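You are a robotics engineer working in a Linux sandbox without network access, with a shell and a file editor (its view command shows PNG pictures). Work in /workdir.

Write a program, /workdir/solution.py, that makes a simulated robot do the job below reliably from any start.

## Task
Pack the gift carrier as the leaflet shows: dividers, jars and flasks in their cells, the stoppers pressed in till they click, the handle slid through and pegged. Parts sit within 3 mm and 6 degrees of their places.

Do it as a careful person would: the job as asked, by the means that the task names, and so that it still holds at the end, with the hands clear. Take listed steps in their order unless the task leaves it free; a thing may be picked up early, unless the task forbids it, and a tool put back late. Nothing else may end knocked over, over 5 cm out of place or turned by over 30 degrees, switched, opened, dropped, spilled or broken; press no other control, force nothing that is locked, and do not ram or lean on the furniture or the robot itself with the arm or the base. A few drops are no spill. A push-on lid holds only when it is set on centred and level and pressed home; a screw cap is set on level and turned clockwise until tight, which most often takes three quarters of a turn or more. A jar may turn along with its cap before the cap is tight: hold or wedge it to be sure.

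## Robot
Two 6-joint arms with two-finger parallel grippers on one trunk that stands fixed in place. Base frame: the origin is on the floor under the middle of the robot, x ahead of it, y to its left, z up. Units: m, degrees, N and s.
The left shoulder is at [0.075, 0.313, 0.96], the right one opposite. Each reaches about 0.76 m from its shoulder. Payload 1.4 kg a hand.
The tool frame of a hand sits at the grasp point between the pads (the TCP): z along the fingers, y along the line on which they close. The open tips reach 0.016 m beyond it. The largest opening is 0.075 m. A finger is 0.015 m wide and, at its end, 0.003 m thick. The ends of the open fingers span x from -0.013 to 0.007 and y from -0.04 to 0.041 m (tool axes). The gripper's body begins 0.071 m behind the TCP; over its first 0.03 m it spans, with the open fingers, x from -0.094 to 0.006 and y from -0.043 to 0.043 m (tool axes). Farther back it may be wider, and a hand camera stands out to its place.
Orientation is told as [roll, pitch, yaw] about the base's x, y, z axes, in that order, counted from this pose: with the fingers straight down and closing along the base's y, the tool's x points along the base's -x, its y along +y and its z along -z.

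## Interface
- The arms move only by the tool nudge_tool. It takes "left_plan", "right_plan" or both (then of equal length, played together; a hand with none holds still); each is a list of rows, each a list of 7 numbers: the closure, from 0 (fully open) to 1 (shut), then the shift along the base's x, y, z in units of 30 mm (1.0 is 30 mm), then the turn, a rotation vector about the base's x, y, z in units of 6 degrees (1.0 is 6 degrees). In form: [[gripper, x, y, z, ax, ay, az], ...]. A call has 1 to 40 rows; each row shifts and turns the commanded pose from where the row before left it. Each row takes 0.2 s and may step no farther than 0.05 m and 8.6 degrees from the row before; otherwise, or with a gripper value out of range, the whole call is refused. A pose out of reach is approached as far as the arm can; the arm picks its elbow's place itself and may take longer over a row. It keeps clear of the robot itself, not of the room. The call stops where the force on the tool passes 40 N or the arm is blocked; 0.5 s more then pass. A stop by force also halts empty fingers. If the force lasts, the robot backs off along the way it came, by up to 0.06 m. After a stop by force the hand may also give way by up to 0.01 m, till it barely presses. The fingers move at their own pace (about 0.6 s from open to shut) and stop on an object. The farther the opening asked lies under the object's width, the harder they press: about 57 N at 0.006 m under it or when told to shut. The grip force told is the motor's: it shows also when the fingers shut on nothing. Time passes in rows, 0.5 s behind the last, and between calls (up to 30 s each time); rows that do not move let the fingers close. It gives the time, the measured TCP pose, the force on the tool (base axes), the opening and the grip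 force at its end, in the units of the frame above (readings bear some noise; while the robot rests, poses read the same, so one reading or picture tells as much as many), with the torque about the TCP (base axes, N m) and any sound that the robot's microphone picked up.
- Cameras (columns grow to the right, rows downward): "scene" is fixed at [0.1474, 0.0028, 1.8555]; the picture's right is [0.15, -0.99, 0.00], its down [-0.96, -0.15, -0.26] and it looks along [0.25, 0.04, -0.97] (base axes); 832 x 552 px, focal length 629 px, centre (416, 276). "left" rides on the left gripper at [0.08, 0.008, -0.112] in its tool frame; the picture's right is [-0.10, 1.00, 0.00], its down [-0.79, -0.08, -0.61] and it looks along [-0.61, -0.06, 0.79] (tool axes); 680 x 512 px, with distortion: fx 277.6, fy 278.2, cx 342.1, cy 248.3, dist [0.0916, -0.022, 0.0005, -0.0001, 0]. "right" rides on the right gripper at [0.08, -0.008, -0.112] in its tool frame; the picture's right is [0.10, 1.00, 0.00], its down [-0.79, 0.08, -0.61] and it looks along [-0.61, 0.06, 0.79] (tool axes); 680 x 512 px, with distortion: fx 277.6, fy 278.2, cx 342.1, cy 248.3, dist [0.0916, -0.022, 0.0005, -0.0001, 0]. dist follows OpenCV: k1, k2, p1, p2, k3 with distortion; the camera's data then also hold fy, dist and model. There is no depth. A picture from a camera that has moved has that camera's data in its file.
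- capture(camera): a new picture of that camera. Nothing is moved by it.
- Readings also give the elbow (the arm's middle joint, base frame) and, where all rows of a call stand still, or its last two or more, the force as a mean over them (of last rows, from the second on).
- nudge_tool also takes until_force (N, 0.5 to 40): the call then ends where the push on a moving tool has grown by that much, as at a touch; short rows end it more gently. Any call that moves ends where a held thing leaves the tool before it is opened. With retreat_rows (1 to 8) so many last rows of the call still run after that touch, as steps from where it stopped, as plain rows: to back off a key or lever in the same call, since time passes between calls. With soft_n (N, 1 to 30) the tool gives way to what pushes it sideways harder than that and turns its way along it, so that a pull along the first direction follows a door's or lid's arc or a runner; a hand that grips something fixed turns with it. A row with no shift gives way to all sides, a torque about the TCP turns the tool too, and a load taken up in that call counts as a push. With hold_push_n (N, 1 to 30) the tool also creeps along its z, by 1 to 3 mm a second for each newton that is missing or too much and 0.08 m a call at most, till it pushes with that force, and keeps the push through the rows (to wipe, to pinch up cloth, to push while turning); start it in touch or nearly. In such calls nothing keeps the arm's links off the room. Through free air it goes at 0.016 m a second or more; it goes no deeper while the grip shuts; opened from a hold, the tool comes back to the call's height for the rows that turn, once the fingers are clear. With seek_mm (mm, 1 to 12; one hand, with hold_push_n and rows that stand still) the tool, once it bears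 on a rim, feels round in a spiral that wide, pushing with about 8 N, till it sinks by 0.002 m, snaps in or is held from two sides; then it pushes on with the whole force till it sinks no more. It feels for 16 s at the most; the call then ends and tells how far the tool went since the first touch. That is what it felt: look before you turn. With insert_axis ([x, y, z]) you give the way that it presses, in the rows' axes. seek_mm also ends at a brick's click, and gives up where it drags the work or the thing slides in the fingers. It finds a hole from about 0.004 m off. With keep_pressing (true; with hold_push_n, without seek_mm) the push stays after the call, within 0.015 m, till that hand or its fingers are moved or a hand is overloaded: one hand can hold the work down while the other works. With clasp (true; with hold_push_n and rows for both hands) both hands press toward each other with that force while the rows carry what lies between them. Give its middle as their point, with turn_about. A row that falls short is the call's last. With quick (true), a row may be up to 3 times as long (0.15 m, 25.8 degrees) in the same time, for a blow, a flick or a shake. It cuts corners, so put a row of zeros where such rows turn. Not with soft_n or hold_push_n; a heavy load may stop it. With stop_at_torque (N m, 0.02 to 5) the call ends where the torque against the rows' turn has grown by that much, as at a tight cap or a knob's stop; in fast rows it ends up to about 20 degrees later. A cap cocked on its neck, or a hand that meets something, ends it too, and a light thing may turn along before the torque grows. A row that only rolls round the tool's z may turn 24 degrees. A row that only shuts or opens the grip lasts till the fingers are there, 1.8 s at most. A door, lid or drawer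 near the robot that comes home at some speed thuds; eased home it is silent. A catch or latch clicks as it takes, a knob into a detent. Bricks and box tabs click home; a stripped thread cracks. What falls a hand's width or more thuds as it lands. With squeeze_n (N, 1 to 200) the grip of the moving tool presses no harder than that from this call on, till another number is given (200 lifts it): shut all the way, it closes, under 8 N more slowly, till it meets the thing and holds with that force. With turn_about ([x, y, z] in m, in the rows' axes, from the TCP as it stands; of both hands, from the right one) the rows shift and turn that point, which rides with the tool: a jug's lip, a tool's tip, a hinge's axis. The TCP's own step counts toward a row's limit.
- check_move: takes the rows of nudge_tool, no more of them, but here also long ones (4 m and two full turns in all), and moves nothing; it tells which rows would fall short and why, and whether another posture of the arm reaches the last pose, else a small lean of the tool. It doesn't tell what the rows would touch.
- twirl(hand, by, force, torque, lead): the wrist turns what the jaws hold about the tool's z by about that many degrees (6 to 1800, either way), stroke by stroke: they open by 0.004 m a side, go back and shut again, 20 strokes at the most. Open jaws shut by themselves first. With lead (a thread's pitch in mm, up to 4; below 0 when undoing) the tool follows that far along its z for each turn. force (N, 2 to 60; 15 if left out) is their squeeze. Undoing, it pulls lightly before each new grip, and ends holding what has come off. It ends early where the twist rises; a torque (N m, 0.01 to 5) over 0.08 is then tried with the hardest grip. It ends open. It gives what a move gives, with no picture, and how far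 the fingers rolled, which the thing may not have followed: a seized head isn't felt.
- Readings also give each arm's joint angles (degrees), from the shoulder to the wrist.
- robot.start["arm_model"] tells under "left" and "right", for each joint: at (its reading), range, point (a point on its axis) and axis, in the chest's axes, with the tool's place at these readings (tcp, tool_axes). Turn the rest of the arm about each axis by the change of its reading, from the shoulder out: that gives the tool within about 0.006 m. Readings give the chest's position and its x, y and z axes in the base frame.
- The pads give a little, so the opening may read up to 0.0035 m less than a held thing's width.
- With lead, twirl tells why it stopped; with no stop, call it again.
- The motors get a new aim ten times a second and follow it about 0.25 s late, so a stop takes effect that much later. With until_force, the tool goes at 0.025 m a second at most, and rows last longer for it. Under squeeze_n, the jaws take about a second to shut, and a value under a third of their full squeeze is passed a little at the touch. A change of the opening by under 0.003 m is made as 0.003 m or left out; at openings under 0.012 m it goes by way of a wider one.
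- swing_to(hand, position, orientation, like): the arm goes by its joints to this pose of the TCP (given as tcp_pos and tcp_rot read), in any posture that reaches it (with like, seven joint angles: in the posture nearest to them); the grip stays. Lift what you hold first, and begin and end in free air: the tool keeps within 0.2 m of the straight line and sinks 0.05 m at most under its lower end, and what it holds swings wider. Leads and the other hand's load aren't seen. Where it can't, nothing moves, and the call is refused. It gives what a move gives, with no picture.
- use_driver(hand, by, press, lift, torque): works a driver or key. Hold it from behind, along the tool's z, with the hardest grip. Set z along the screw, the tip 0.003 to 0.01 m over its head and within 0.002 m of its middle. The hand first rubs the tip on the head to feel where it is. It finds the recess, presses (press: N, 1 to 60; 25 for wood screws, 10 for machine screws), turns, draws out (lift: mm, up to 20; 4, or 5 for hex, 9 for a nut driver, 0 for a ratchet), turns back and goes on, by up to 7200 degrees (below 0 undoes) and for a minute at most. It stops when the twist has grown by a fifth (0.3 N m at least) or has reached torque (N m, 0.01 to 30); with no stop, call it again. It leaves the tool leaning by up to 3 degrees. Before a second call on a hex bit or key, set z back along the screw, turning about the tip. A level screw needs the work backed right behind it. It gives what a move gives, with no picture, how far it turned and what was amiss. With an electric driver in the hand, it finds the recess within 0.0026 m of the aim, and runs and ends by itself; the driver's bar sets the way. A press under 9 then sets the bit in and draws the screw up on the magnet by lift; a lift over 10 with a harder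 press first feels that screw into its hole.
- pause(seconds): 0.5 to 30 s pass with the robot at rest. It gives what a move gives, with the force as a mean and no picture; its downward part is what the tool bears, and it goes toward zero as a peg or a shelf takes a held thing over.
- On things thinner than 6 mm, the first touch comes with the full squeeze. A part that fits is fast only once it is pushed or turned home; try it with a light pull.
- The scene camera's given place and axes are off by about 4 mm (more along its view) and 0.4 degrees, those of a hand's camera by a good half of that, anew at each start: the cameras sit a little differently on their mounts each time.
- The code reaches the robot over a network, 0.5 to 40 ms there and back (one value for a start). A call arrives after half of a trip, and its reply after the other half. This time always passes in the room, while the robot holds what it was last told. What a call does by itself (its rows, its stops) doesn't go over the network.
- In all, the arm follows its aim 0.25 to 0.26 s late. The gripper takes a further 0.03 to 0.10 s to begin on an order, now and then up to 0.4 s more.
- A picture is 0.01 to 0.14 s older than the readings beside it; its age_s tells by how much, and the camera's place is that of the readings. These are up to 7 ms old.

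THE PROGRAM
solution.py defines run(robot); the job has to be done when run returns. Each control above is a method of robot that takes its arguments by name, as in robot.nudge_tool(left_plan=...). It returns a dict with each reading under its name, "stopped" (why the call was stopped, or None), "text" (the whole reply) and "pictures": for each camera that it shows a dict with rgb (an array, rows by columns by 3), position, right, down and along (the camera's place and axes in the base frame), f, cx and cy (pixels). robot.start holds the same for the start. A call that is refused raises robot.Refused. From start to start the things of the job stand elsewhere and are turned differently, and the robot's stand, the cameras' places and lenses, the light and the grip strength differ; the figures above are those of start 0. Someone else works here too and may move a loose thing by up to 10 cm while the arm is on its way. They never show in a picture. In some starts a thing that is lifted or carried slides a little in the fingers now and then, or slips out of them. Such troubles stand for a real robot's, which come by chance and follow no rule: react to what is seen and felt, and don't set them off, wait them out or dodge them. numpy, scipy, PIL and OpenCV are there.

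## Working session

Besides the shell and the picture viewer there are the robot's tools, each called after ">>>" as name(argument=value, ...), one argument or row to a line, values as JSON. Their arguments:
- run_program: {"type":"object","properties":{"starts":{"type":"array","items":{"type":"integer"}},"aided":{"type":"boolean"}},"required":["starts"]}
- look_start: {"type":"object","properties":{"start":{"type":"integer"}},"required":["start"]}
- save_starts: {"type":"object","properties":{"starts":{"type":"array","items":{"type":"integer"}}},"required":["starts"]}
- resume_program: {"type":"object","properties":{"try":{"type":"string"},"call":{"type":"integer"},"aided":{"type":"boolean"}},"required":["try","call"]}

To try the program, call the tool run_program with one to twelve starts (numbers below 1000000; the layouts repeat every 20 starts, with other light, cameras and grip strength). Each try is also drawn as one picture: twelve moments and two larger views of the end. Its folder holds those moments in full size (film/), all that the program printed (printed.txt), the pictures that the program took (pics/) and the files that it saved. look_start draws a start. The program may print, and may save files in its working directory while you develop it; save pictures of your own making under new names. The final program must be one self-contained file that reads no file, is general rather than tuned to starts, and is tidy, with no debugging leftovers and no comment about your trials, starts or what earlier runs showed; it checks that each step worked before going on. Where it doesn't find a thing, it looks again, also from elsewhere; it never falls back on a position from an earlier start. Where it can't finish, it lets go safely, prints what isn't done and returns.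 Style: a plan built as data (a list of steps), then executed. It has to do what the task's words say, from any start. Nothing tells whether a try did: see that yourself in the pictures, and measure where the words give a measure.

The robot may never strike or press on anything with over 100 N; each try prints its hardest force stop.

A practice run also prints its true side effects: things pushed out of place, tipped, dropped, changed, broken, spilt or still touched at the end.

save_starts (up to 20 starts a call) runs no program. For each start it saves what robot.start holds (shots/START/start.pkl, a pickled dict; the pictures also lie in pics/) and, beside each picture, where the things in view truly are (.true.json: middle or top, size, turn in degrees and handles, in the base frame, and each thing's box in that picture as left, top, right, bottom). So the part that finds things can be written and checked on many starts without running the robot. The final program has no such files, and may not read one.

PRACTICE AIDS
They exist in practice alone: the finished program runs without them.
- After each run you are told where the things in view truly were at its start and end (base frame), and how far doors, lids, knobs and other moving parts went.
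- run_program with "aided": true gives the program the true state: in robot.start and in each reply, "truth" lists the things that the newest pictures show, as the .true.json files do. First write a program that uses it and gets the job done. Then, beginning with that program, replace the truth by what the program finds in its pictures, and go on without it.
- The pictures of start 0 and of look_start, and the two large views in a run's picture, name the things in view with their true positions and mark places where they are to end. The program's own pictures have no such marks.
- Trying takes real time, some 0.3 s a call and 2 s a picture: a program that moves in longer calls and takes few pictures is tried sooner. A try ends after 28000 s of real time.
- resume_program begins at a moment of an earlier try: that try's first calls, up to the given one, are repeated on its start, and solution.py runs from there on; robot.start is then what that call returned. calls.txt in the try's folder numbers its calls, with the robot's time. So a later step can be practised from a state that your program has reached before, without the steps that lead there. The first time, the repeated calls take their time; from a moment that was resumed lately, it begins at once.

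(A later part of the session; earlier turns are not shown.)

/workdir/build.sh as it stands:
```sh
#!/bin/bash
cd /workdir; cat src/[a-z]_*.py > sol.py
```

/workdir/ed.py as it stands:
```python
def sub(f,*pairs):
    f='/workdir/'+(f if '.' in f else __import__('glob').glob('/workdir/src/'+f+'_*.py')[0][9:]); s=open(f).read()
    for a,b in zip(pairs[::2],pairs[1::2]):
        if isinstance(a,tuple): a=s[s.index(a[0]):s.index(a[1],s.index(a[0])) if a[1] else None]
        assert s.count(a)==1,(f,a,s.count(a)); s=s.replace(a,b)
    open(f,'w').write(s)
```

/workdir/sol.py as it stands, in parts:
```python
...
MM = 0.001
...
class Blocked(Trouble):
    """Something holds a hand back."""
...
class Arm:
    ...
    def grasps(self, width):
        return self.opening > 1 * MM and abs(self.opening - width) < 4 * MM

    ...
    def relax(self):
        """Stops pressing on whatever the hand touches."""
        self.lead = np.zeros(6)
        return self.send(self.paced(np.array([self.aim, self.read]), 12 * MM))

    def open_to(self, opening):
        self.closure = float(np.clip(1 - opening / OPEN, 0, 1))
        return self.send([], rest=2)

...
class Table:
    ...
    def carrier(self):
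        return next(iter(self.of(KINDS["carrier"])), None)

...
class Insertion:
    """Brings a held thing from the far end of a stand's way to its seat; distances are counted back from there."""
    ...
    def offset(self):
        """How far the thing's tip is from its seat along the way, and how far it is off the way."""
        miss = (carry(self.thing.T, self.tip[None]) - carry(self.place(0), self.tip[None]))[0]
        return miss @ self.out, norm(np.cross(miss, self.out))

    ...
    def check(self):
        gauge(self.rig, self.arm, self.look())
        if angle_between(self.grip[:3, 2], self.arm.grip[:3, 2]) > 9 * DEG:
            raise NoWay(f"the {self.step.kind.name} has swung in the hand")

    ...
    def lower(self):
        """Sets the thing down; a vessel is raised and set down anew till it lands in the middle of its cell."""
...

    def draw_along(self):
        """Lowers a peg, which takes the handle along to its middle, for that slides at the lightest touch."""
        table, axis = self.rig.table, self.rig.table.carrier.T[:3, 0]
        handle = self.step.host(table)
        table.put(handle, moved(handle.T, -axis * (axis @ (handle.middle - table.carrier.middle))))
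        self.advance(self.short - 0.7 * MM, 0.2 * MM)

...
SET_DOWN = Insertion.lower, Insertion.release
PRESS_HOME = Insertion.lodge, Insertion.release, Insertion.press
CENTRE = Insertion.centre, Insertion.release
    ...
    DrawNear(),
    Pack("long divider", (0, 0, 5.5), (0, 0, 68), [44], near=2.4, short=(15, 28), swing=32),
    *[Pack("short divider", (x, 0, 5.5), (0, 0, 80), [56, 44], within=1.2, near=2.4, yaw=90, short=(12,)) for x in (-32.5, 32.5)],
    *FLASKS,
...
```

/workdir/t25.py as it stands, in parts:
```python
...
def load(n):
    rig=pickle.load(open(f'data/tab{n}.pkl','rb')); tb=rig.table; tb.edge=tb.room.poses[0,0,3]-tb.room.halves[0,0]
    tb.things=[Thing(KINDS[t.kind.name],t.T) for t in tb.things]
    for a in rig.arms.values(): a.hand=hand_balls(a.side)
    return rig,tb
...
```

>>> run_program(
  starts=[115,116,117,118,119,120,121,122],
  aided=true,
)

```text
start 115: the program ran to its end; ended at 1511 s after 1084 calls; force stops 0; side effects: none; picture: runs/051_start115/film.png
truly, at the start (base frame, m): gift carrier middle [0.475, 0.054, 0.846], turned -89.0 degrees; long card divider middle [0.553, -0.244, 0.798], turned -84.0 degrees; carrier handle middle [0.404, -0.26, 0.787], turned -84.0 degrees; small ajvar jar middle [0.418, 0.232, 0.818], turned -90.0 degrees; brandy flask middle [0.509, 0.537, 0.787], turned 180.0 degrees; small plum butter jar middle [0.37, 0.529, 0.788], turned 2.0 degrees; brandy flask middle [0.518, 0.32, 0.827], turned -90.0 degrees; small apricot jar middle [0.418, 0.32, 0.818], turned -90.0 degrees; brandy flask middle [0.518, 0.232, 0.827], turned -90.0 degrees; short card divider middle [0.503, -0.249, 0.798], turned -84.0 degrees; handle peg middle [0.348, -0.375, 0.777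], turned -132.0 degrees; short card divider middle [0.455, -0.254, 0.798], turned -84.0 degrees; handle peg middle [0.367, -0.234, 0.777], turned -3.0 degrees; flask stopper middle [0.307, 0.465, 0.774], turned -8.0 degrees; flask stopper middle [0.288, 0.389, 0.774], turned -146.0 degrees; flask stopper middle [0.29, 0.281, 0.774], turned -171.0 degrees
truly, at the end (base frame, m): gift carrier middle [0.376, 0.025, 0.846], turned -89.0 degrees; long card divider middle [0.377, 0.025, 0.794], turned -89.0 degrees; carrier handle middle [0.377, 0.025, 0.909], turned -89.0 degrees; small ajvar jar middle [0.345, 0.089, 0.814], turned 169.0 degrees; brandy flask middle [0.408, 0.091, 0.823], turned -114.0 degrees; small plum butter jar middle [0.344, 0.025, 0.814], turned -136.0 degrees; brandy flask middle [0.41, 0.024, 0.823], turned -131.0 degrees; small apricot jar middle [0.345, -0.039, 0.814], turned -143.0 degrees; brandy flask middle [0.41, -0.041, 0.823], turned -179.0 degrees; short card divider middle [0.377, -0.007, 0.794], turned -179.0 degrees; handle peg middle [0.375, 0.141, 0.914], turned 169.0 degrees; short card divider middle [0.376, 0.058, 0.794], turned 1.0 degrees; handle peg middle [0.378, -0.09, 0.914], turned -162.0 degrees; flask stopper middle [0.408, 0.091, 0.883], turned -74.0 degrees; flask stopper middle [0.41, -0.041, 0.883], turned 77.0 degrees; flask stopper middle [0.41, 0.024, 0.883], turned 125.0 degrees
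3@259 refit mine 0.1 1.7 0.3 | true 0.5 2.4 -0.0 tilt 0
5@377 the flask has swung in the hand check
9@600 refit mine 1.2 -1.2 -0.6 | true 2.3 -0.4 0.5 tilt 0
9@628 refit mine 0.6 -1.7 -0.5 | true 1.3 -1.4 0.5 tilt 0
10@749 refit mine -2.6 0.2 0.1 | true -1.7 0.5 0.5 tilt 0
11@826 refit mine -0.5 -1.7 0.4 | true 0.3 -1.6 0.5 tilt 0
11.5@861 the flask is not where it was best_fit<locate
true 1.1 0.8 0.9 1.5 2.0 0.8 1.6 2.0 0.7 2.4 0.9 1.7 1.0 0.4 1.2
undone [] calls 1084 real 1304

start 116: the program ran to its end; ended at 1079 s after 803 calls; force stops 0; side effects: none; picture: runs/051_start116/film.png
truly, at the start (base frame, m): gift carrier middle [0.437, 0.033, 0.846], turned -102.0 degrees; long card divider middle [0.547, -0.256, 0.798], turned -94.0 degrees; carrier handle middle [0.397, -0.246, 0.787], turned -94.0 degrees; small ajvar jar middle [0.418, 0.282, 0.818], turned -90.0 degrees; brandy flask middle [0.518, 0.458, 0.827], turned -90.0 degrees; small plum butter jar middle [0.437, 0.49, 0.818], turned -55.0 degrees; brandy flask middle [0.518, 0.37, 0.827], turned -90.0 degrees; small apricot jar middle [0.399, 0.379, 0.818], turned -177.0 degrees; brandy flask middle [0.518, 0.282, 0.827], turned -90.0 degrees; short card divider middle [0.497, -0.253, 0.798], turned -94.0 degrees; handle peg middle [0.358, -0.338, 0.777], turned -34.0 degrees; short card divider middle [0.449, -0.25, 0.798], turned -94.0 degrees; handle peg middle [0.419, -0.331, 0.777], turned -1.0 degrees; flask stopper middle [0.299, 0.451, 0.783], turned 55.0 degrees; flask stopper middle [0.333, 0.37, 0.784], turned -90.0 degrees; flask stopper middle [0.333, 0.282, 0.784], turned -90.0 degrees
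truly, at the end (base frame, m): gift carrier middle [0.377, 0.034, 0.846], turned -90.0 degrees; long card divider middle [0.377, 0.034, 0.794], turned -90.0 degrees; carrier handle middle [0.377, 0.034, 0.909], turned -90.0 degrees; small ajvar jar middle [0.345, 0.099, 0.814], turned 156.0 degrees; brandy flask middle [0.409, -0.031, 0.823], turned 132.0 degrees; small plum butter jar middle [0.345, 0.034, 0.814], turned -109.0 degrees; brandy flask middle [0.411, 0.035, 0.823], turned -144.0 degrees; small apricot jar middle [0.346, -0.03, 0.814], turned 118.0 degrees; brandy flask middle [0.41, 0.097, 0.823], turned -132.0 degrees; short card divider middle [0.377, 0.001, 0.794], turned -180.0 degrees; handle peg middle [0.377, 0.15, 0.914], turned -170.0 degrees; short card divider middle [0.377, 0.066, 0.794], turned -180.0 degrees; handle peg middle [0.377, -0.082, 0.914], turned 151.0 degrees; flask stopper middle [0.409, -0.031, 0.883], turned -47.0 degrees; flask stopper middle [0.411, 0.035, 0.883], turned 5.0 degrees; flask stopper middle [0.41, 0.097, 0.883], turned -55.0 degrees
true 0.5 0.7 0.7 0.4 1.9 1.9 0.4 1.8 2.0 0.6 0.7 2.0 0.2 0.3 0.3
undone [] calls 803 real 1002

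start 117: the program ran to its end; ended at 1592 s after 1078 calls; force stops 0; side effects: none; picture: runs/051_start117/film.png
truly, at the start (base frame, m): gift carrier middle [0.469, 0.138, 0.846], turned -95.0 degrees; long card divider middle [0.599, -0.143, 0.798], turned -87.0 degrees; carrier handle middle [0.45, -0.151, 0.787], turned -87.0 degrees; small ajvar jar middle [0.468, 0.332, 0.818], turned -90.0 degrees; brandy flask middle [0.598, 0.55, 0.827], turned 123.0 degrees; small plum butter jar middle [0.444, 0.625, 0.788], turned 4.0 degrees; brandy flask middle [0.564, 0.398, 0.827], turned 90.0 degrees; small apricot jar middle [0.468, 0.42, 0.818], turned -90.0 degrees; brandy flask middle [0.567, 0.314, 0.827], turned 12.0 degrees; short card divider middle [0.549, -0.146, 0.798], turned -87.0 degrees; handle peg middle [0.401, -0.279, 0.777], turned 21.0 degrees; short card divider middle [0.502, -0.148, 0.798], turned -87.0 degrees; handle peg middle [0.509, -0.251, 0.777], turned 148.0 degrees; flask stopper middle [0.34, 0.501, 0.773], turned -37.0 degrees; flask stopper middle [0.523, 0.482, 0.783], turned -167.0 degrees; flask stopper middle [0.338, 0.353, 0.774], turned 8.0 degrees
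truly, at the end (base frame, m): gift carrier middle [0.397, 0.11, 0.846], turned -89.0 degrees; long card divider middle [0.397, 0.11, 0.794], turned -89.0 degrees; carrier handle middle [0.397, 0.111, 0.909], turned -89.0 degrees; small ajvar jar middle [0.363, 0.173, 0.814], turned 157.0 degrees; brandy flask middle [0.429, 0.177, 0.823], turned 154.0 degrees; small plum butter jar middle [0.365, 0.11, 0.814], turned -82.0 degrees; brandy flask middle [0.431, 0.045, 0.823], turned -24.0 degrees; small apricot jar middle [0.366, 0.045, 0.814], turned -156.0 degrees; brandy flask middle [0.429, 0.112, 0.823], turned -17.0 degrees; short card divider middle [0.396, 0.143, 0.794], turned 1.0 degrees; handle peg middle [0.394, 0.227, 0.914], turned -154.0 degrees; short card divider middle [0.398, 0.078, 0.794], turned -179.0 degrees; handle peg middle [0.398, -0.005, 0.914], turned -23.0 degrees; flask stopper middle [0.429, 0.112, 0.883], turned -90.0 degrees; flask stopper middle [0.429, 0.177, 0.883], turned 140.0 degrees; flask stopper middle [0.431, 0.045, 0.883], turned -92.0 degrees
1@122 the short divider is not where it was best_fit<locate<pick<take<fetch
1@183 the way leads out of reach line<fetch
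2@249 the right hand is held up creep<advance<lower
2@257 the carrier is not where it was best_fit<locate<anchor<look<check
3@379 refit mine 1.3 -0.9 0.2 | true 0.5 -0.6 -0.0 tilt 0
10@755 refit mine -1.4 -0.9 -0.2 | true -1.7 -0.5 0.5 tilt 0
12@835 the handle is not where it was best_fit<locate<pick<take<fetch
13@979 the way leads out of reach line<creep<advance<pass_through
true 0.5 0.8 0.8 0.6 1.5 1.7 0.7 1.4 1.6 1.3 1.0 0.9 1.0 1.2 1.7
undone [] calls 1078 real 1364

start 118: the program ran to its end; ended at 2033 s after 1370 calls; force stops 0; side effects: none; picture: runs/051_start118/film.png
truly, at the start (base frame, m): gift carrier middle [0.434, 0.046, 0.846], turned -88.0 degrees; long card divider middle [0.543, -0.221, 0.798], turned -91.0 degrees; carrier handle middle [0.393, -0.217, 0.787], turned -91.0 degrees; small ajvar jar middle [0.442, 0.289, 0.818], turned -73.0 degrees; brandy flask middle [0.525, 0.49, 0.827], turned -96.0 degrees; small plum butter jar middle [0.405, 0.483, 0.818], turned 160.0 degrees; brandy flask middle [0.524, 0.364, 0.827], turned -93.0 degrees; small apricot jar middle [0.424, 0.369, 0.818], turned -93.0 degrees; brandy flask middle [0.52, 0.276, 0.827], turned -93.0 degrees; short card divider middle [0.493, -0.22, 0.798], turned -91.0 degrees; handle peg middle [0.312, -0.283, 0.792], turned -154.0 degrees; short card divider middle [0.445, -0.219, 0.798], turned -91.0 degrees; handle peg middle [0.452, -0.334, 0.777], turned -51.0 degrees; flask stopper middle [0.341, 0.248, 0.783], turned -176.0 degrees; flask stopper middle [0.339, 0.373, 0.784], turned -93.0 degrees; flask stopper middle [0.337, 0.507, 0.783], turned 43.0 degrees
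truly, at the end (base frame, m): gift carrier middle [0.372, 0.056, 0.846], turned -90.0 degrees; long card divider middle [0.371, 0.056, 0.794], turned -90.0 degrees; carrier handle middle [0.372, 0.056, 0.909], turned -90.0 degrees; small ajvar jar middle [0.338, 0.12, 0.814], turned 132.0 degrees; brandy flask middle [0.405, 0.12, 0.823], turned -104.0 degrees; small plum butter jar middle [0.338, 0.056, 0.814], turned 106.0 degrees; brandy flask middle [0.405, 0.056, 0.823], turned -134.0 degrees; small apricot jar middle [0.339, -0.008, 0.814], turned -158.0 degrees; brandy flask middle [0.403, -0.011, 0.823], turned 153.0 degrees; short card divider middle [0.372, 0.024, 0.794], turned 180.0 degrees; handle peg middle [0.372, 0.172, 0.914], turned -112.0 degrees; short card divider middle [0.372, 0.088, 0.794], turned -180.0 degrees; handle peg middle [0.372, -0.06, 0.914], turned -175.0 degrees; flask stopper middle [0.405, 0.12, 0.883], turned -103.0 degrees; flask stopper middle [0.405, 0.056, 0.883], turned 174.0 degrees; flask stopper middle [0.403, -0.011, 0.883], turned -106.0 degrees
4@274 lifting the flask: row 7 (left hand): the held thing left t fetch
5@445 refit mine -1.9 0.8 0.1 | true -1.1 0.5 -0.0 tilt 0
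5@477 refit mine 2.3 0.0 0.4 | true 1.9 0.5 -0.0 tilt 0
5@505 refit mine -1.3 1.4 0.2 | true -2.1 1.5 -0.0 tilt 0
8@641 the fingers missed the stopper pick<take<fetch
8@787 refit mine 1.2 0.4 0.6 | true 1.0 0.5 1.1 tilt 0
9@854 the left arm was stopped on its way: row 16 (left hand): th travel<hover<__init__
9@910 the left arm was stopped: out of reach creep<pick<take<fetch
9@921 the left arm was stopped: out of reach creep<pick<take<fetch
9@1052 refit mine -0.4 2.1 -2.8 | true 0.9 -0.5 0.5 tilt 0
11@1172 refit mine -1.7 -0.8 -0.1 | true -2.1 -1.5 0.5 tilt 0
true 1.1 0.7 0.7 2.9 0.5 1.5 2.9 0.6 1.5 1.4 1.6 1.7 0.2 0.8 0.8
undone [] calls 1370 real 1566

start 119: the program ran to its end; ended at 1296 s after 920 calls; force stops 0; side effects: none; picture: runs/051_start119/film.png
truly, at the start (base frame, m): gift carrier middle [0.518, -0.023, 0.846], turned -88.0 degrees; long card divider middle [0.591, -0.301, 0.798], turned -92.0 degrees; carrier handle middle [0.441, -0.295, 0.787], turned -92.0 degrees; small ajvar jar middle [0.463, 0.181, 0.818], turned -87.0 degrees; brandy flask middle [0.549, 0.379, 0.827], turned -81.0 degrees; small plum butter jar middle [0.439, 0.387, 0.818], turned 21.0 degrees; brandy flask middle [0.558, 0.274, 0.827], turned -87.0 degrees; small apricot jar middle [0.477, 0.276, 0.818], turned -89.0 degrees; brandy flask middle [0.544, 0.153, 0.827], turned -55.0 degrees; short card divider middle [0.541, -0.299, 0.798], turned -92.0 degrees; handle peg middle [0.399, -0.366, 0.777], turned 110.0 degrees; short card divider middle [0.493, -0.297, 0.798], turned -92.0 degrees; handle peg middle [0.555, -0.4, 0.777], turned -147.0 degrees; flask stopper middle [0.351, 0.193, 0.784], turned 89.0 degrees; flask stopper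 middle [0.395, 0.312, 0.784], turned 158.0 degrees; flask stopper middle [0.61, 0.401, 0.773], turned -141.0 degrees
truly, at the end (base frame, m): gift carrier middle [0.41, -0.018, 0.846], turned -92.0 degrees; long card divider middle [0.409, -0.018, 0.794], turned -92.0 degrees; carrier handle middle [0.41, -0.019, 0.909], turned -91.0 degrees; small ajvar jar middle [0.379, 0.047, 0.814], turned 158.0 degrees; brandy flask middle [0.442, -0.019, 0.823], turned -137.0 degrees; small plum butter jar middle [0.378, -0.016, 0.814], turned -22.0 degrees; brandy flask middle [0.444, 0.045, 0.823], turned -142.0 degrees; small apricot jar middle [0.374, -0.081, 0.814], turned -144.0 degrees; brandy flask middle [0.441, -0.086, 0.823], turned -147.0 degrees; short card divider middle [0.409, -0.05, 0.794], turned 178.0 degrees; handle peg middle [0.413, 0.097, 0.914], turned 146.0 degrees; short card divider middle [0.41, 0.015, 0.794], turned 178.0 degrees; handle peg middle [0.407, -0.134, 0.914], turned 174.0 degrees; flask stopper middle [0.441, -0.086, 0.883], turned 33.0 degrees; flask stopper middle [0.442, -0.019, 0.883], turned 114.0 degrees; flask stopper middle [0.444, 0.045, 0.883], turned 177.0 degrees
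2@160 the short divider is not where it was best_fit<locate<pick<take<fetch
11@688 refit mine -2.6 -0.0 0.2 | true -1.9 -0.3 0.5 tilt 0
4@723 refit mine 0.7 2.0 -0.9 | true 0.7 1.5 -0.0 tilt 0
true 1.1 1.1 0.7 2.1 0.5 1.0 2.2 0.5 1.1 0.9 1.4 2.2 1.0 1.0 0.2
undone [] calls 920 real 1124

start 120: the program ran to its end; ended at 1310 s after 948 calls; force stops 0; side effects: none; picture: runs/051_start120/film.png
truly, at the start (base frame, m): gift carrier middle [0.505, 0.102, 0.846], turned -93.0 degrees; long card divider middle [0.604, -0.207, 0.798], turned -86.0 degrees; carrier handle middle [0.461, -0.183, 0.787], turned -93.0 degrees; small ajvar jar middle [0.466, 0.275, 0.818], turned -90.0 degrees; brandy flask middle [0.566, 0.451, 0.827], turned -90.0 degrees; small plum butter jar middle [0.485, 0.453, 0.818], turned 119.0 degrees; brandy flask middle [0.566, 0.363, 0.827], turned -90.0 degrees; small apricot jar middle [0.484, 0.356, 0.818], turned -145.0 degrees; short card divider middle [0.554, -0.21, 0.798], turned -86.0 degrees; handle peg middle [0.367, -0.162, 0.777], turned -9.0 degrees; short card divider middle [0.506, -0.213, 0.798], turned -86.0 degrees; handle peg middle [0.397, -0.326, 0.777], turned 11.0 degrees; flask stopper middle [0.417, 0.427, 0.783], turned 91.0 degrees; flask stopper middle [0.408, 0.307, 0.784], turned 47.0 degrees; flask stopper middle [0.358, 0.252, 0.784], turned 91.0 degrees; preserves board middle [0.481, 0.363, 0.771], turned -90.0 degrees
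truly, at the end (base frame, m): gift carrier middle [0.41, 0.082, 0.846], turned -89.0 degrees; long card divider middle [0.411, 0.082, 0.794], turned -89.0 degrees; carrier handle middle [0.41, 0.083, 0.909], turned -89.0 degrees; small ajvar jar middle [0.377, 0.147, 0.814], turned 156.0 degrees; brandy flask middle [0.443, 0.083, 0.823], turned -140.0 degrees; small plum butter jar middle [0.378, 0.08, 0.814], turned 67.0 degrees; brandy flask middle [0.442, 0.146, 0.823], turned -155.0 degrees; small apricot jar middle [0.379, 0.017, 0.814], turned 150.0 degrees; brandy flask middle [0.444, 0.018, 0.823], turned 157.0 degrees; short card divider middle [0.411, 0.049, 0.794], turned -179.0 degrees; handle peg middle [0.407, 0.199, 0.914], turned -171.0 degrees; short card divider middle [0.41, 0.115, 0.794], turned -179.0 degrees; handle peg middle [0.411, -0.033, 0.914], turned -156.0 degrees; flask stopper middle [0.442, 0.146, 0.883], turned 16.0 degrees; flask stopper middle [0.443, 0.083, 0.883], turned 17.0 degrees; flask stopper middle [0.444, 0.018, 0.883], turned -10.0 degrees
4@437 refit mine 0.3 2.1 -0.4 | true 0.5 2.5 -0.0 tilt 0
10@613 refit mine -2.4 -0.3 0.4 | true -1.7 0.5 0.5 tilt 0
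14@859 the fingers missed the peg pick<take<fetch
true 1.1 0.9 0.9 0.7 0.8 1.5 0.7 0.7 1.6 0.9 1.6 0.9 1.0 1.6 1.3
undone [] calls 948 real 1156

start 121: the program ran to its end; ended at 1533 s after 1120 calls; force stops 0; side effects: none; picture: runs/051_start121/film.png
truly, at the start (base frame, m): gift carrier middle [0.493, 0.04, 0.846], turned -101.0 degrees; long card divider middle [0.601, -0.252, 0.798], turned -85.0 degrees; carrier handle middle [0.452, -0.265, 0.787], turned -85.0 degrees; small ajvar jar middle [0.468, 0.232, 0.818], turned -90.0 degrees; brandy flask middle [0.568, 0.408, 0.827], turned -90.0 degrees; small plum butter jar middle [0.473, 0.453, 0.818], turned -126.0 degrees; brandy flask middle [0.568, 0.32, 0.827], turned -90.0 degrees; small apricot jar middle [0.468, 0.32, 0.818], turned -90.0 degrees; brandy flask middle [0.568, 0.232, 0.827], turned -90.0 degrees; short card divider middle [0.552, -0.256, 0.798], turned -85.0 degrees; handle peg middle [0.389, -0.235, 0.792], turned -85.0 degrees; short card divider middle [0.504, -0.26, 0.798], turned -85.0 degrees; handle peg middle [0.425, -0.321, 0.777], turned 19.0 degrees; flask stopper middle [0.351, 0.448, 0.783], turned 162.0 degrees; flask stopper middle [0.407, 0.274, 0.784], turned -5.0 degrees; flask stopper middle [0.358, 0.128, 0.773], turned -71.0 degrees
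truly, at the end (base frame, m): gift carrier middle [0.421, -0.005, 0.846], turned -85.0 degrees; long card divider middle [0.421, -0.005, 0.794], turned 94.0 degrees; carrier handle middle [0.421, -0.005, 0.909], turned -86.0 degrees; small ajvar jar middle [0.382, 0.057, 0.814], turned 172.0 degrees; brandy flask middle [0.458, -0.067, 0.823], turned 161.0 degrees; small plum butter jar middle [0.388, -0.008, 0.814], turned -164.0 degrees; brandy flask middle [0.448, 0.063, 0.823], turned 5.0 degrees; small apricot jar middle [0.392, -0.071, 0.814], turned -140.0 degrees; brandy flask middle [0.454, -0.002, 0.823], turned -115.0 degrees; short card divider middle [0.423, -0.037, 0.794], turned -175.0 degrees; handle peg middle [0.412, 0.11, 0.914], turned 18.0 degrees; short card divider middle [0.418, 0.028, 0.794], turned -175.0 degrees; handle peg middle [0.43, -0.12, 0.914], turned -162.0 degrees; flask stopper middle [0.458, -0.067, 0.883], turned 77.0 degrees; flask stopper middle [0.454, -0.002, 0.883], turned -43.0 degrees; flask stopper middle [0.448, 0.063, 0.883], turned -41.0 degrees
0@72 the way leads out of reach line<creep<pick<take<fetch
4@461 refit mine 1.1 1.6 -0.3 | true 1.0 2.5 -0.0 tilt 0
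10@656 refit mine 1.0 -1.4 0.1 | true -0.1 -1.6 0.5 tilt 0
3@744 refit mine 1.8 1.1 -0.5 | true 1.1 0.9 -0.0 tilt 0
10@778 refit mine 2.0 0.2 -0.7 | true 1.1 0.3 0.5 tilt 0
14@967 the right hand is held up creep<pick<take<fetch
12@1084 refit mine 2.0 -0.4 -1.2 | true 1.1 0.9 -1.0 tilt 0
true 0.5 0.9 0.9 0.7 0.8 0.7 0.7 0.7 0.6 1.5 0.8 2.4 0.2 0.7 0.7
undone [] calls 1120 real 1335

start 122: the program ran to its end; ended at 1620 s after 1219 calls; force stops 0; side effects: none; picture: runs/051_start122/film.png
truly, at the start (base frame, m): gift carrier middle [0.406, 0.036, 0.846], turned -66.0 degrees; long card divider middle [0.554, -0.296, 0.798], turned -96.0 degrees; carrier handle middle [0.405, -0.279, 0.787], turned -96.0 degrees; small ajvar jar middle [0.411, 0.211, 0.818], turned 5.0 degrees; brandy flask middle [0.551, 0.53, 0.787], turned -178.0 degrees; small plum butter jar middle [0.418, 0.408, 0.818], turned -90.0 degrees; brandy flask middle [0.516, 0.356, 0.827], turned 144.0 degrees; small apricot jar middle [0.406, 0.321, 0.818], turned 0.0 degrees; brandy flask middle [0.507, 0.209, 0.827], turned 99.0 degrees; short card divider middle [0.505, -0.29, 0.798], turned -96.0 degrees; handle peg middle [0.319, -0.388, 0.777], turned 177.0 degrees; short card divider middle [0.457, -0.285, 0.798], turned -96.0 degrees; handle peg middle [0.475, -0.379, 0.777], turned 53.0 degrees; flask stopper middle [0.36, 0.421, 0.784], turned 15.0 degrees; flask stopper middle [0.284, 0.369, 0.772], turned 70.0 degrees; flask stopper middle [0.482, 0.425, 0.783], turned -141.0 degrees
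truly, at the end (base frame, m): gift carrier middle [0.371, 0.013, 0.846], turned -88.0 degrees; long card divider middle [0.372, 0.013, 0.794], turned -88.0 degrees; carrier handle middle [0.371, 0.013, 0.909], turned -88.0 degrees; small ajvar jar middle [0.337, 0.077, 0.814], turned -95.0 degrees; brandy flask middle [0.401, 0.078, 0.823], turned 96.0 degrees; small plum butter jar middle [0.339, 0.013, 0.814], turned -129.0 degrees; brandy flask middle [0.404, 0.013, 0.823], turned 92.0 degrees; small apricot jar middle [0.34, -0.051, 0.814], turned -52.0 degrees; brandy flask middle [0.406, -0.052, 0.823], turned -2.0 degrees; short card divider middle [0.372, -0.019, 0.794], turned -178.0 degrees; handle peg middle [0.367, 0.129, 0.914], turned -164.0 degrees; short card divider middle [0.37, 0.046, 0.794], turned -178.0 degrees; handle peg middle [0.374, -0.103, 0.914], turned -172.0 degrees; flask stopper middle [0.406, -0.052, 0.883], turned -51.0 degrees; flask stopper middle [0.404, 0.013, 0.883], turned 162.0 degrees; flask stopper middle [0.401, 0.078, 0.883], turned 154.0 degrees
2@191 refit mine -1.8 -1.2 1.2 | true -0.5 0.4 0.5 tilt 0
3@284 refit mine -2.2 1.2 0.2 | true -2.5 1.4 -0.0 tilt 0
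5@475 refit mine -2.3 -1.0 -0.2 | true -1.0 -1.2 -0.0 tilt 0
3@552 refit mine 1.2 2.0 -0.4 | true 1.1 1.2 -0.0 tilt 0
7@675 refit mine 0.7 0.1 1.1 | true 0.1 -0.5 1.1 tilt 0
11@922 refit mine -2.0 -0.8 -0.2 | true -3.2 -0.7 0.5 tilt 0
11@951 refit mine -1.5 -1.5 -0.5 | true -3.2 -1.7 0.5 tilt 0
3@985 refit mine -2.0 -0.1 -0.7 | true -1.9 -0.7 -0.0 tilt 0
10@1021 refit mine 0.4 2.4 -0.8 | true -0.1 2.5 0.5 tilt 0
true 1.1 0.8 0.7 1.2 1.2 1.1 1.3 1.3 1.2 1.1 1.5 2.5 0.2 0.4 1.4
undone [] calls 1219 real 1399
```

```bash
cd /workdir; cat > t94.py <<'E'
import re,glob,numpy as np,collections
G=collections.defaultdict(list); F=[]
for d in sorted(glob.glob('runs/04[4589]_start*')+glob.glob('runs/05[1-9]_start*')):
    last={}
    for l in open(d+'/dev.txt'):
        m=re.match(r'\s*(\d+)\s+review (\d+) mine (\S+) (\S+) (\S+) \| true (\S+) (\S+) (\S+)',l)
        if m: v=list(map(float,m.groups()[2:])); G[int(m[2])].append(v); last[int(m[2])]=v
    F+=[(np.hypot(v[3],v[4]).round(1),d[5:],k,v) for k,v in last.items()]
for k in sorted(G):
    a=np.array(G[k]); e=a[:,:2]-a[:,3:5]; print(k,len(a),'mine-true',e.mean(0).round(2),e.std(0).round(2),'true',a[:,3:5].mean(0).round(2),a[:,3:5].std(0).round(2))
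for f in sorted(F,reverse=True)[:14]: print(f)
print(len(F))
E
python t94.py; grep -h review runs/051_start118/dev.txt
```

```text
3 58 mine-true [0.21 0.19] [0.54 0.62] true [ 0.44 -0.05] [0.98 1.02]
4 58 mine-true [0.02 0.26] [0.57 0.49] true [0.32 0.44] [0.84 0.67]
5 58 mine-true [-0.11  0.18] [0.55 0.62] true [0.2  0.09] [1.09 0.77]
9 58 mine-true [-0.07 -0.28] [0.59 0.6 ] true [0.54 0.11] [0.62 0.97]
10 58 mine-true [0.05 0.01] [0.8  0.42] true [-0.29  0.19] [0.97 0.89]
11 58 mine-true [ 0.2  -0.08] [0.69 0.66] true [-0.92  0.03] [0.84 0.9 ]
(np.float64(2.9), '048_start103', 11, [-2.5, -0.2, -0.4, -2.8, -0.8, 0.5])
(np.float64(2.8), '048_start106', 3, [-0.7, 1.7, -0.7, -1.5, 2.4, -0.0])
(np.float64(2.6), '051_start115', 9, [-0.1, 1.3, -0.1, 0.4, 2.6, 0.5])
(np.float64(2.6), '049_start109', 3, [1.2, -0.7, -0.5, 0.4, -2.6, -0.0])
(np.float64(2.5), '049_start111', 10, [1.5, -0.1, -0.6, 2.5, 0.5, 0.5])
(np.float64(2.5), '048_start101', 3, [1.7, 0.5, -0.3, 2.3, -1.1, -0.0])
(np.float64(2.4), '051_start118', 3, [1.4, -0.2, -0.7, 1.9, -1.5, -0.0])
(np.float64(2.4), '044_start84', 5, [0.0, 1.5, -0.2, 0.7, 2.3, -0.0])
(np.float64(2.3), '051_start122', 11, [-0.7, -0.7, 0.0, -2.2, -0.7, 0.5])
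(np.float64(2.3), '048_start104', 11, [-1.7, 0.1, -0.4, -1.9, -1.3, 0.5])
(np.float64(2.3), '048_start103', 3, [-0.8, -1.1, -0.4, -1.4, -1.8, -0.0])
(np.float64(2.3), '048_start102', 5, [-1.0, 1.6, -0.6, -1.5, 1.7, -0.0])
(np.float64(2.3), '044_start83', 11, [-1.7, -0.5, -0.2, -2.2, -0.7, 0.5])
(np.float64(2.2), '045_start97', 11, [-0.5, 0.5, -0.3, -1.5, 1.6, 0.5])
234
1207    review 3 mine 1.4 -0.2 -0.7 | true 1.9 -1.5 -0.0 tilt 0
1207    review 4 mine -0.8 1.0 -0.5 | true -0.1 0.5 -0.0 tilt 0
1207    review 5 mine -0.1 1.1 -0.3 | true 0.9 0.5 -0.0 tilt 0
1207    review 9 mine 1.0 -0.6 -0.1 | true 0.9 -1.5 0.5 tilt 0
1207    review 10 mine 0.5 -0.4 -0.3 | true -0.1 -1.5 0.5 tilt 0
1207    review 11 mine -0.6 -0.4 -0.2 | true -1.1 -0.5 0.5 tilt 0
```

```bash
cd /workdir; awk '$1>=115 && $1<=305' runs/051_start117/dev.txt | cut -c1-230 | grep -v "^Trying" | head -70
```

```text
 116    fit carrier rl 0.72 n743 d 2.0 0.3 -0.1 0.0 0.0 -0.1 
 116    fit long divider rl 0.62 n227 d 1.4 0.1 0.7 0.1 1.4 0.1 err -0.7 -0.1 0.3 tilt 2/0
 117 done 0 t 217 real 273 mine 0.3 -0.6 0.8 | true 0.0 0.0 0.5 tilt 0
 117 STEP 1 the short divider at -
 118  pick short divider left at 496.8 -142.9 798.1 up 1.00 grip -39.6 0.0 49.6 lean -42 tilt 42 cost 1.8 play 7.5
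 122    fit short divider ll 0.00 n0 d 0.0 0.0 0.0 0.0 0.0 0.0 err -0.6 1.0 -1.5 tilt 1/7
 122 TROUBLE Lost the short divider is not where it was best_fit<locate<pick<take<fetch
 123 NOT done 1 t 235 real 282 
 123 STEP -2 finding the parts
 170    fit carrier lllllsll 0.70 n4154 d -0.4 0.7 -1.5 -0.1 0.1 0.0 
 170    fit short divider lrrrrslr 0.67 n853 d 0.6 -0.2 -0.4 0.2 -2.5 0.3 err 0.1 -0.6 -0.6 tilt 3/4
 170    fit short divider lrrrrrrl 0.73 n901 d 0.9 -1.0 -0.4 0.5 -8.0 0.2 err 0.8 -0.7 -0.3 tilt 7/7
 170    fit handle rrrlrrrr 0.71 n1969 d 2.8 -0.5 0.4 0.1 -0.0 0.5 err -0.0 -0.8 0.5 tilt 0/0
 170    fit ajvar jar llllllsr 0.61 n1193 d -1.1 0.7 0.3 -0.1 0.1 -0.0 err -0.9 1.4 0.7 tilt 0/0
 170    fit plum butter jar llsllllr 0.58 n1309 d -1.3 0.2 -0.1 0.1 0.0 0.2 err -1.8 -0.3 -0.5 tilt 89/90
 170    fit flask llsllllr 0.52 n1194 d -0.1 -0.1 -0.4 -0.0 -0.1 -0.0 err 0.7 1.2 -1.0 tilt 0/0
 170    fit flask llllsrlr 0.50 n1386 d 0.7 -0.1 0.7 0.1 -0.2 0.0 err 1.2 0.4 0.9 tilt 0/0
 170    fit flask llllslrl 0.50 n1164 d -1.1 0.5 0.1 0.2 -0.1 0.0 err -0.6 1.5 0.2 tilt 1/0
 170    fit apricot jar lllllsll 0.62 n1188 d -0.6 0.5 -0.4 -0.2 -0.0 -0.0 err -0.6 1.4 0.1 tilt 1/0
 170    fit peg rrrrrlrs 0.69 n765 d 1.6 -0.1 0.8 0.3 -0.2 0.2 err 0.2 -1.2 -0.3 tilt 87/90
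 170    fit peg rrrrrrrr 0.67 n750 d 3.5 -0.4 -0.8 -0.5 -0.2 -0.9 err 0.8 -0.8 -0.7 tilt 91/91
 170    fit stopper llllllll 0.74 n559 d -0.4 0.1 -0.1 -0.4 0.1 -0.0 err -0.8 1.0 -0.0 tilt 3/0
 170    fit stopper llslrll 0.76 n518 d -1.6 0.4 0.3 -0.1 0.2 -0.0 err -1.6 1.3 0.9 tilt 1/0
 170    fit stopper lllllll 0.74 n451 d -0.9 -0.2 0.2 -0.7 -0.5 -0.0 err -1.0 1.0 1.3 tilt 2/0
 170 done -2 t 327 real 336 
 170 STEP 1 the short divider at -
 170  pick short divider left at 546.1 -140.8 797.4 up 1.00 grip -39.6 0.0 49.6 lean -42 tilt 43 cost 3.4 play 7.5
 174    fit short divider ll 0.63 n214 d 6.8 -0.0 0.1 0.5 -1.6 -0.3 err 7.0 -0.6 -0.5 tilt 5/4 BAD
 181    creep l 2.2/2 0.7/1 0.4/1 1.3/0 0.3/0 1.7/0 4.2/-4 lead 1.2 -0.6 0.3 F 0.6 -0.1 -0.8
 182    opening 2.4 52.8
 183 TROUBLE NoWay the way leads out of reach line<fetch
 185 NOT done 1 t 352 real 350 
 185 STEP 1 the short divider at -
 189    fit carrier lr 0.60 n916 d -0.3 -0.8 0.2 -0.0 0.0 -0.3 
 189    fit short divider lr 0.76 n161 d 8.1 0.2 3.9 0.1 -0.3 -0.0 err 0.9 0.5 0.2 tilt 1/1
 206    creep l 0.3/-2 0.1/0 0.9/-0 0.4/0 0.9g0 0.9g0 0.9g1 0.9/0 0.6g-1 0.7g0 0.7g-0 0.7g-0 0.2g0 0.6g1 0.5g0 1.0g1 1.7g0 lead 0.4 -0.1 -1.2 F -2.9 -0.5 8.0
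 210    fit carrier lr 0.62 n875 d -0.5 0.3 0.2 -0.0 0.0 0.3 
 210    fit short divider lr 0.72 n152 d 0.2 -0.2 0.9 -1.3 0.4 0.2 err 0.8 0.0 0.2 tilt 1/0
 211 done 1 t 386 real 379 mine 0.5 0.8 0.7 | true 0.5 0.0 0.5 tilt 0
 211 STEP 2 the short divider at 3
 212  pick short divider right at 497.8 -143.9 797.7 up 0.99 grip -38.2 0.0 50.0 lean -14 tilt 16 cost 0.3 play 7.5
 216    fit short divider rr 0.56 n267 d -6.7 3.4 2.1 1.2 -6.5 4.9 err 5.9 -10.8 1.3 tilt 14/7 BAD
 223    creep r 2.1/-1 2.2/2 0.5/2 1.0/1 0.3/1 0.8/0 0.9/1 lead 0.1 0.4 -3.5 F -0.7 -0.3 2.9
 224    opening 2.7 53.2
 231    fit carrier rl 0.62 n1055 d 0.6 0.9 0.1 0.0 -0.0 0.3 
 231    fit short divider rl 0.73 n159 d 11.6 1.5 -3.0 -0.1 1.2 -1.4 err 0.2 0.8 0.1 tilt 2/1
 249    creep r 1.0/-3 0.6/-0 1.1/1 0.9/-1 0.3g1 1.1g-0 0.9g2 0.9/1 0.6g1 0.2g1 1.3g2 1.7g6 1.7g0 1.1g1 1.3g2 1.3g3 1.1g4 1.3g3 lead -0.0 -0.6 -12.4 F -2.2 -1.3 16.3
 249 TROUBLE Blocked the right hand is held up creep<advance<lower
 253 NOT done 2 t 448 real 427 
 253 STEP 2 the short divider at 3
 257    fit carrier rl 0.00 n0 d 0.0 0.0 0.0 0.0 0.0 0.0 
 257 TROUBLE Lost the carrier is not where it was best_fit<locate<anchor<look<check
 261 NOT done 2 t 458 real 441 
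 261 STEP -2 finding the parts
 278    fit carrier llllllsl 0.00 n0 d 0.0 0.0 0.0 0.0 0.0 0.0 
 278 NOT done -2 t 489 real 507 
 278 STEP -2 finding the parts
 293 done -2 t 546 real 556 
 293 STEP 2 the short divider at 3
 297    fit carrier rl 0.71 n957 d 0.8 -0.9 1.3 0.1 -0.1 0.0 
 297    fit short divider rl 0.72 n161 d -0.1 0.5 0.4 -0.1 -0.8 0.6 err -1.5 1.6 -0.5 tilt 1/1
```

```bash
cd /workdir; sed -n '232,256p' runs/051_start117/calls.txt | cut -c1-200; ls runs/051_start117/pics | awk -F_ '$1>=228 && $1<=296' | grep png | tr '\n' ' '; python - <<'E'
import cv2,glob,numpy as np
fs=sorted(f for f in glob.glob('runs/051_start117/pics/*.png') if 229<=int(f.split('/')[-1].split('_')[0])<=257)
print(fs)
ims=[cv2.resize(cv2.imread(f),(680,512)) for f in fs[:4]]
cv2.imwrite('v/x.jpg',np.vstack([np.hstack(ims[:2]),np.hstack(ims[2:4])]))
E
```

```text
232 424.5 s nudge_tool
233 425.4 s nudge_tool
234 426.4 s nudge_tool
235 427.3 s nudge_tool
236 428.2 s nudge_tool
237 429.3 s nudge_tool
238 430.2 s nudge_tool
239 431.1 s nudge_tool
240 432.1 s nudge_tool
241 433.0 s nudge_tool
242 433.9 s nudge_tool
243 435.1 s nudge_tool
244 436.2 s nudge_tool
245 437.1 s nudge_tool
246 438.0 s nudge_tool
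247 439.0 s nudge_tool
248 439.9 s nudge_tool
249 440.8 s nudge_tool
250 443.4 s nudge_tool
251 444.3 s nudge_tool
252 445.2 s nudge_tool
253 448.2 s nudge_tool
254 449.7 s nudge_tool
255 452.9 s nudge_tool
256 452.9 s capture
240_left.png 241_right.png 246_right.png 248_right.png 263_right.png 264_left.png 291_right.png 292_left.png ['runs/051_start117/pics/240_left.png', 'runs/051_start117/pics/241_right.png', 'runs/051_start117/pics/246_right.png', 'runs/051_start117/pics/248_right.png']
```

View /workdir/v/x.jpg

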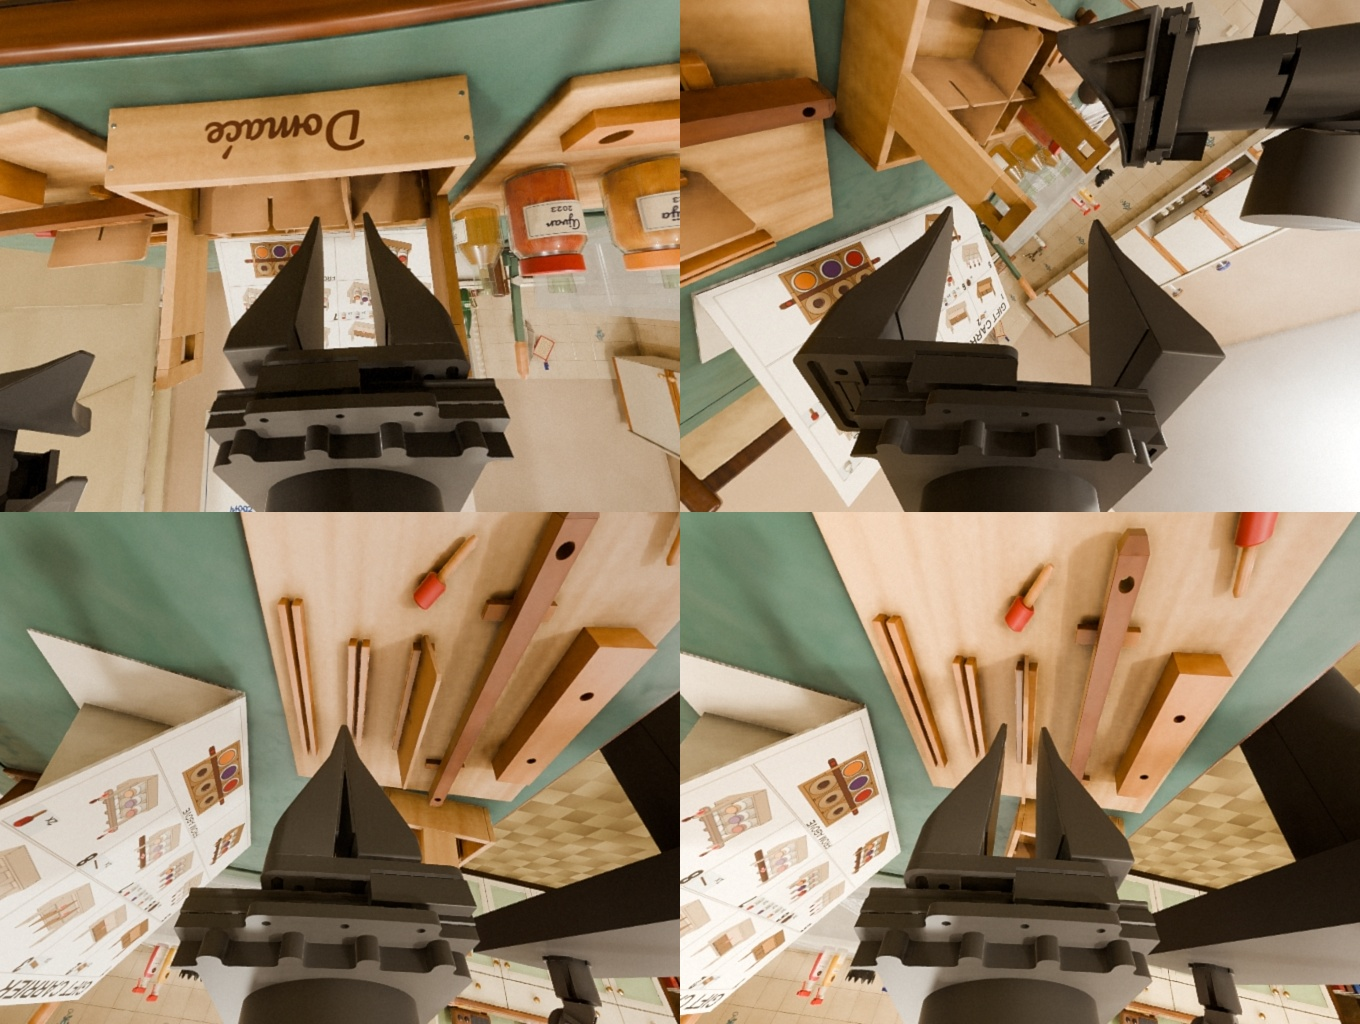

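```bash
cd /workdir; ls runs/051_start117/pics | awk -F_ '$1>=262 && $1<=345' | grep png | tr '\n' ' '; python - <<'E'
import cv2,glob,numpy as np
fs=sorted(f for f in glob.glob('runs/051_start117/pics/*.png') if 263<=int(f.split('/')[-1].split('_')[0])<=292)
ims=[cv2.resize(cv2.imread(f),(680,512)) for f in fs[:4]]
cv2.imwrite('v/x.jpg',np.vstack([np.hstack(ims[:2]),np.hstack(ims[2:4])]))
E
python - <<'E'
import pickle,numpy as np
np.set_printoptions(precision=1,suppress=True)
L=pickle.load(open('/workdir/runs/051_start117/log.pkl','rb'))
for e in L:
    if 238<=e['n']<=256: print(e['n'],e['side'],e['read'][:3,3]*1000,e['aim'][:3,3]*1000,e['F'],e['stopped'])
E
```

```text
263_right.png 264_left.png 291_right.png 292_left.png 298_left.png 300_left.png 302_left.png 304_left.png 307_left.png 309_left.png 311_left.png 313_left.png 314_scene.png 317_left.png 319_left.png 321_left.png 323_left.png 325_left.png 327_left.png 329_left.png 330_scene.png 333_right.png 334_left.png 238 right [355.2  88.8 873.5] [357.6  88.2 872.9] [3.6, 5.8, 0.0] None
239 right [355.7  89.  870.7] [357.6  88.3 870. ] [2.3, 4.5, 1.7] None
240 right [356.2  88.7 868.5] [357.6  87.8 867.5] [-0.6, -0.3, -0.4] None
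241 right [355.8  88.4 864.4] [357.6  87.8 863. ] [2.1, 4.1, 1.0] None
242 right [356.4  89.  861.3] [357.5  87.8 858.5] [0.9, 1.4, 1.8] None
243 right [356.6  89.  856.4] [357.3  87.9 848.9] [-2.4, 3.3, 9.9] None
244 right [356.5  88.8 840.6] [356.8  87.9 835.8] [-1.4, 0.2, 2.7] None
245 right [356.   89.4 834.7] [356.3  88.2 828.6] [0.4, -1.1, 3.6] None
246 right [356.1  89.3 831.5] [356.1  88.3 823.9] [-0.8, -0.3, 7.0] None
247 right [356.   88.9 828.4] [355.9  88.3 818.8] [-1.9, 0.1, 11.0] None
248 right [355.8  89.  825.6] [355.6  88.5 813.2] [-2.8, -1.1, 15.5] None
249 right [356.   88.9 824. ] [355.5  88.5 810.9] [-2.2, -1.3, 16.3] None
250 left [ 255.3  462.  1030.8] [ 250.8  463.4 1032.8] [-0.1, -1.1, -2.2] None
251 right [356.   89.2 821.6] [355.5  88.5 810.9] [-1.5, -0.8, 13.1] None
252 right [356.1  89.7 823.3] [356.   89.2 821.6] [-3.7, -7.4, 0.7] None
253 right [365.5  87.6 898.9] [366.9  89.4 898.3] [-7.3, -9.4, -5.2] None
254 right [351.1  85.2 897.9] [355.8  87.8 902.6] [6.6, 8.3, -2.2] None
255 left [361.9 245.9 952.2] [363.7 246.6 951.9] [-0.9, -1.6, 0.1] None
```

View /workdir/v/x.jpg

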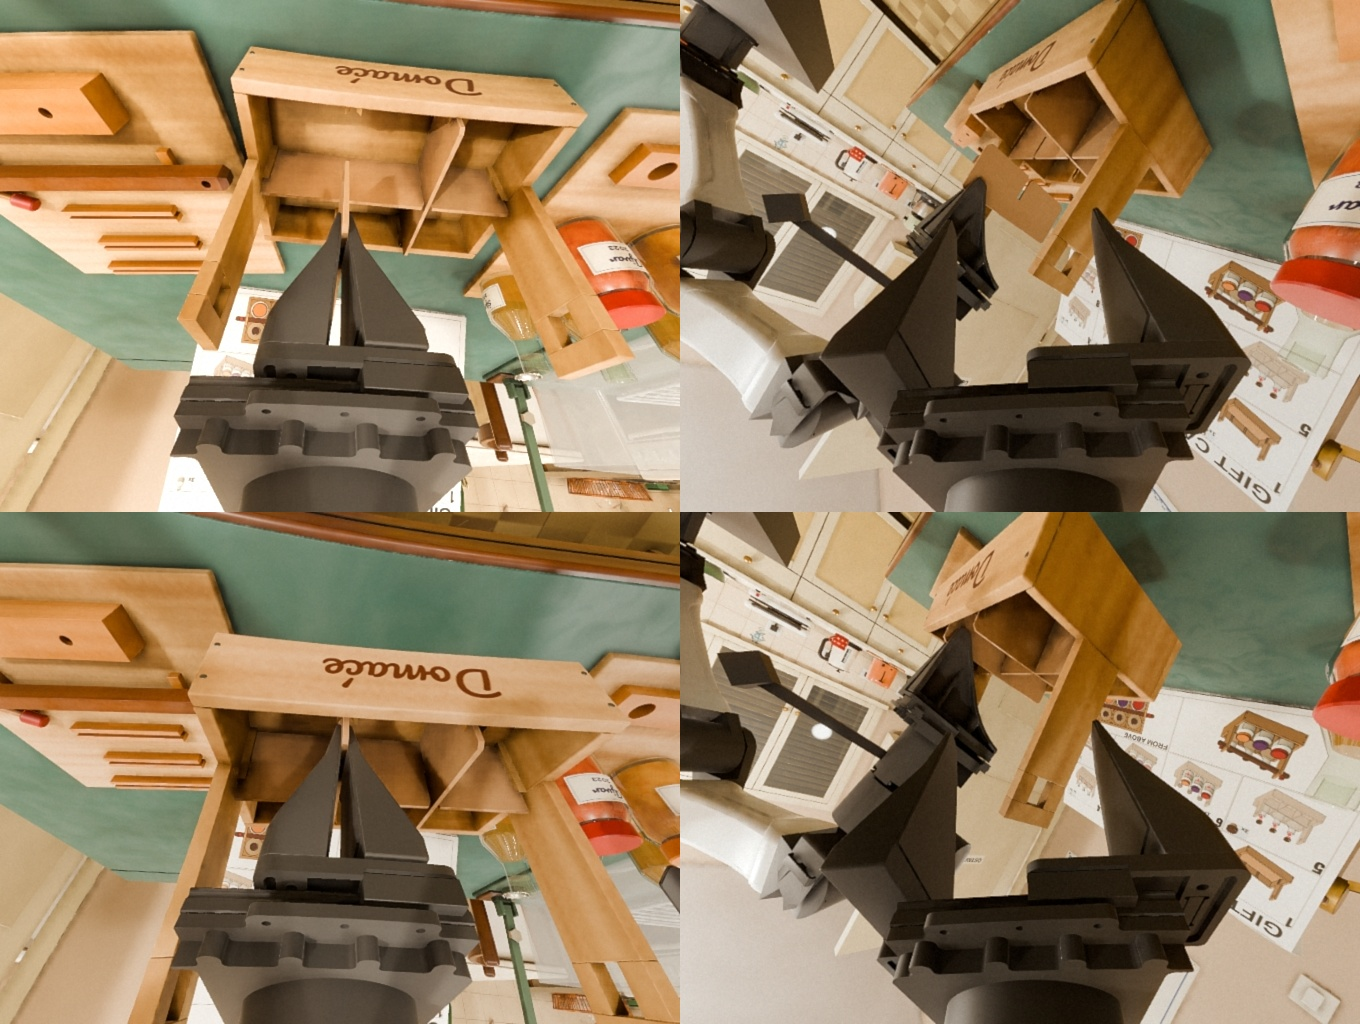

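```bash
cd /workdir; cat > e1.py <<'E'
from ed import sub
sub('m',"""    def draw_along(self):""","""    def slot(self):
        \"\"\"Pushes a card home. If it wedges itself, it is let go for a moment to straighten, for it would lift the carrier.\"\"\"
        arm = self.arm
        for _ in range(3):
            with contextlib.suppress(Blocked):
                return self.lower()
            arm.relax()
            arm.open_to(8 * MM)
            arm.open_to(0)
            if not arm.grasps(3 * MM):
                return None
            self.check()
            self.at = max(self.offset()[0], self.short)
        raise Blocked(f"the {self.step.kind.name} does not go home")

    def draw_along(self):""")
sub('n',"""PRESS_HOME =""","""SLOT = Insertion.slot, Insertion.release
PRESS_HOME =""")
sub('n',"(0, 0, 68), [44], near","(0, 0, 68), [44], SLOT, near")
sub('n',"[56, 44], within","[56, 44], SLOT, within")
E
python e1.py; ./build.sh; echo '{"troubles":14,"until":3}' > cfg.json
```

```text
(no output)
```

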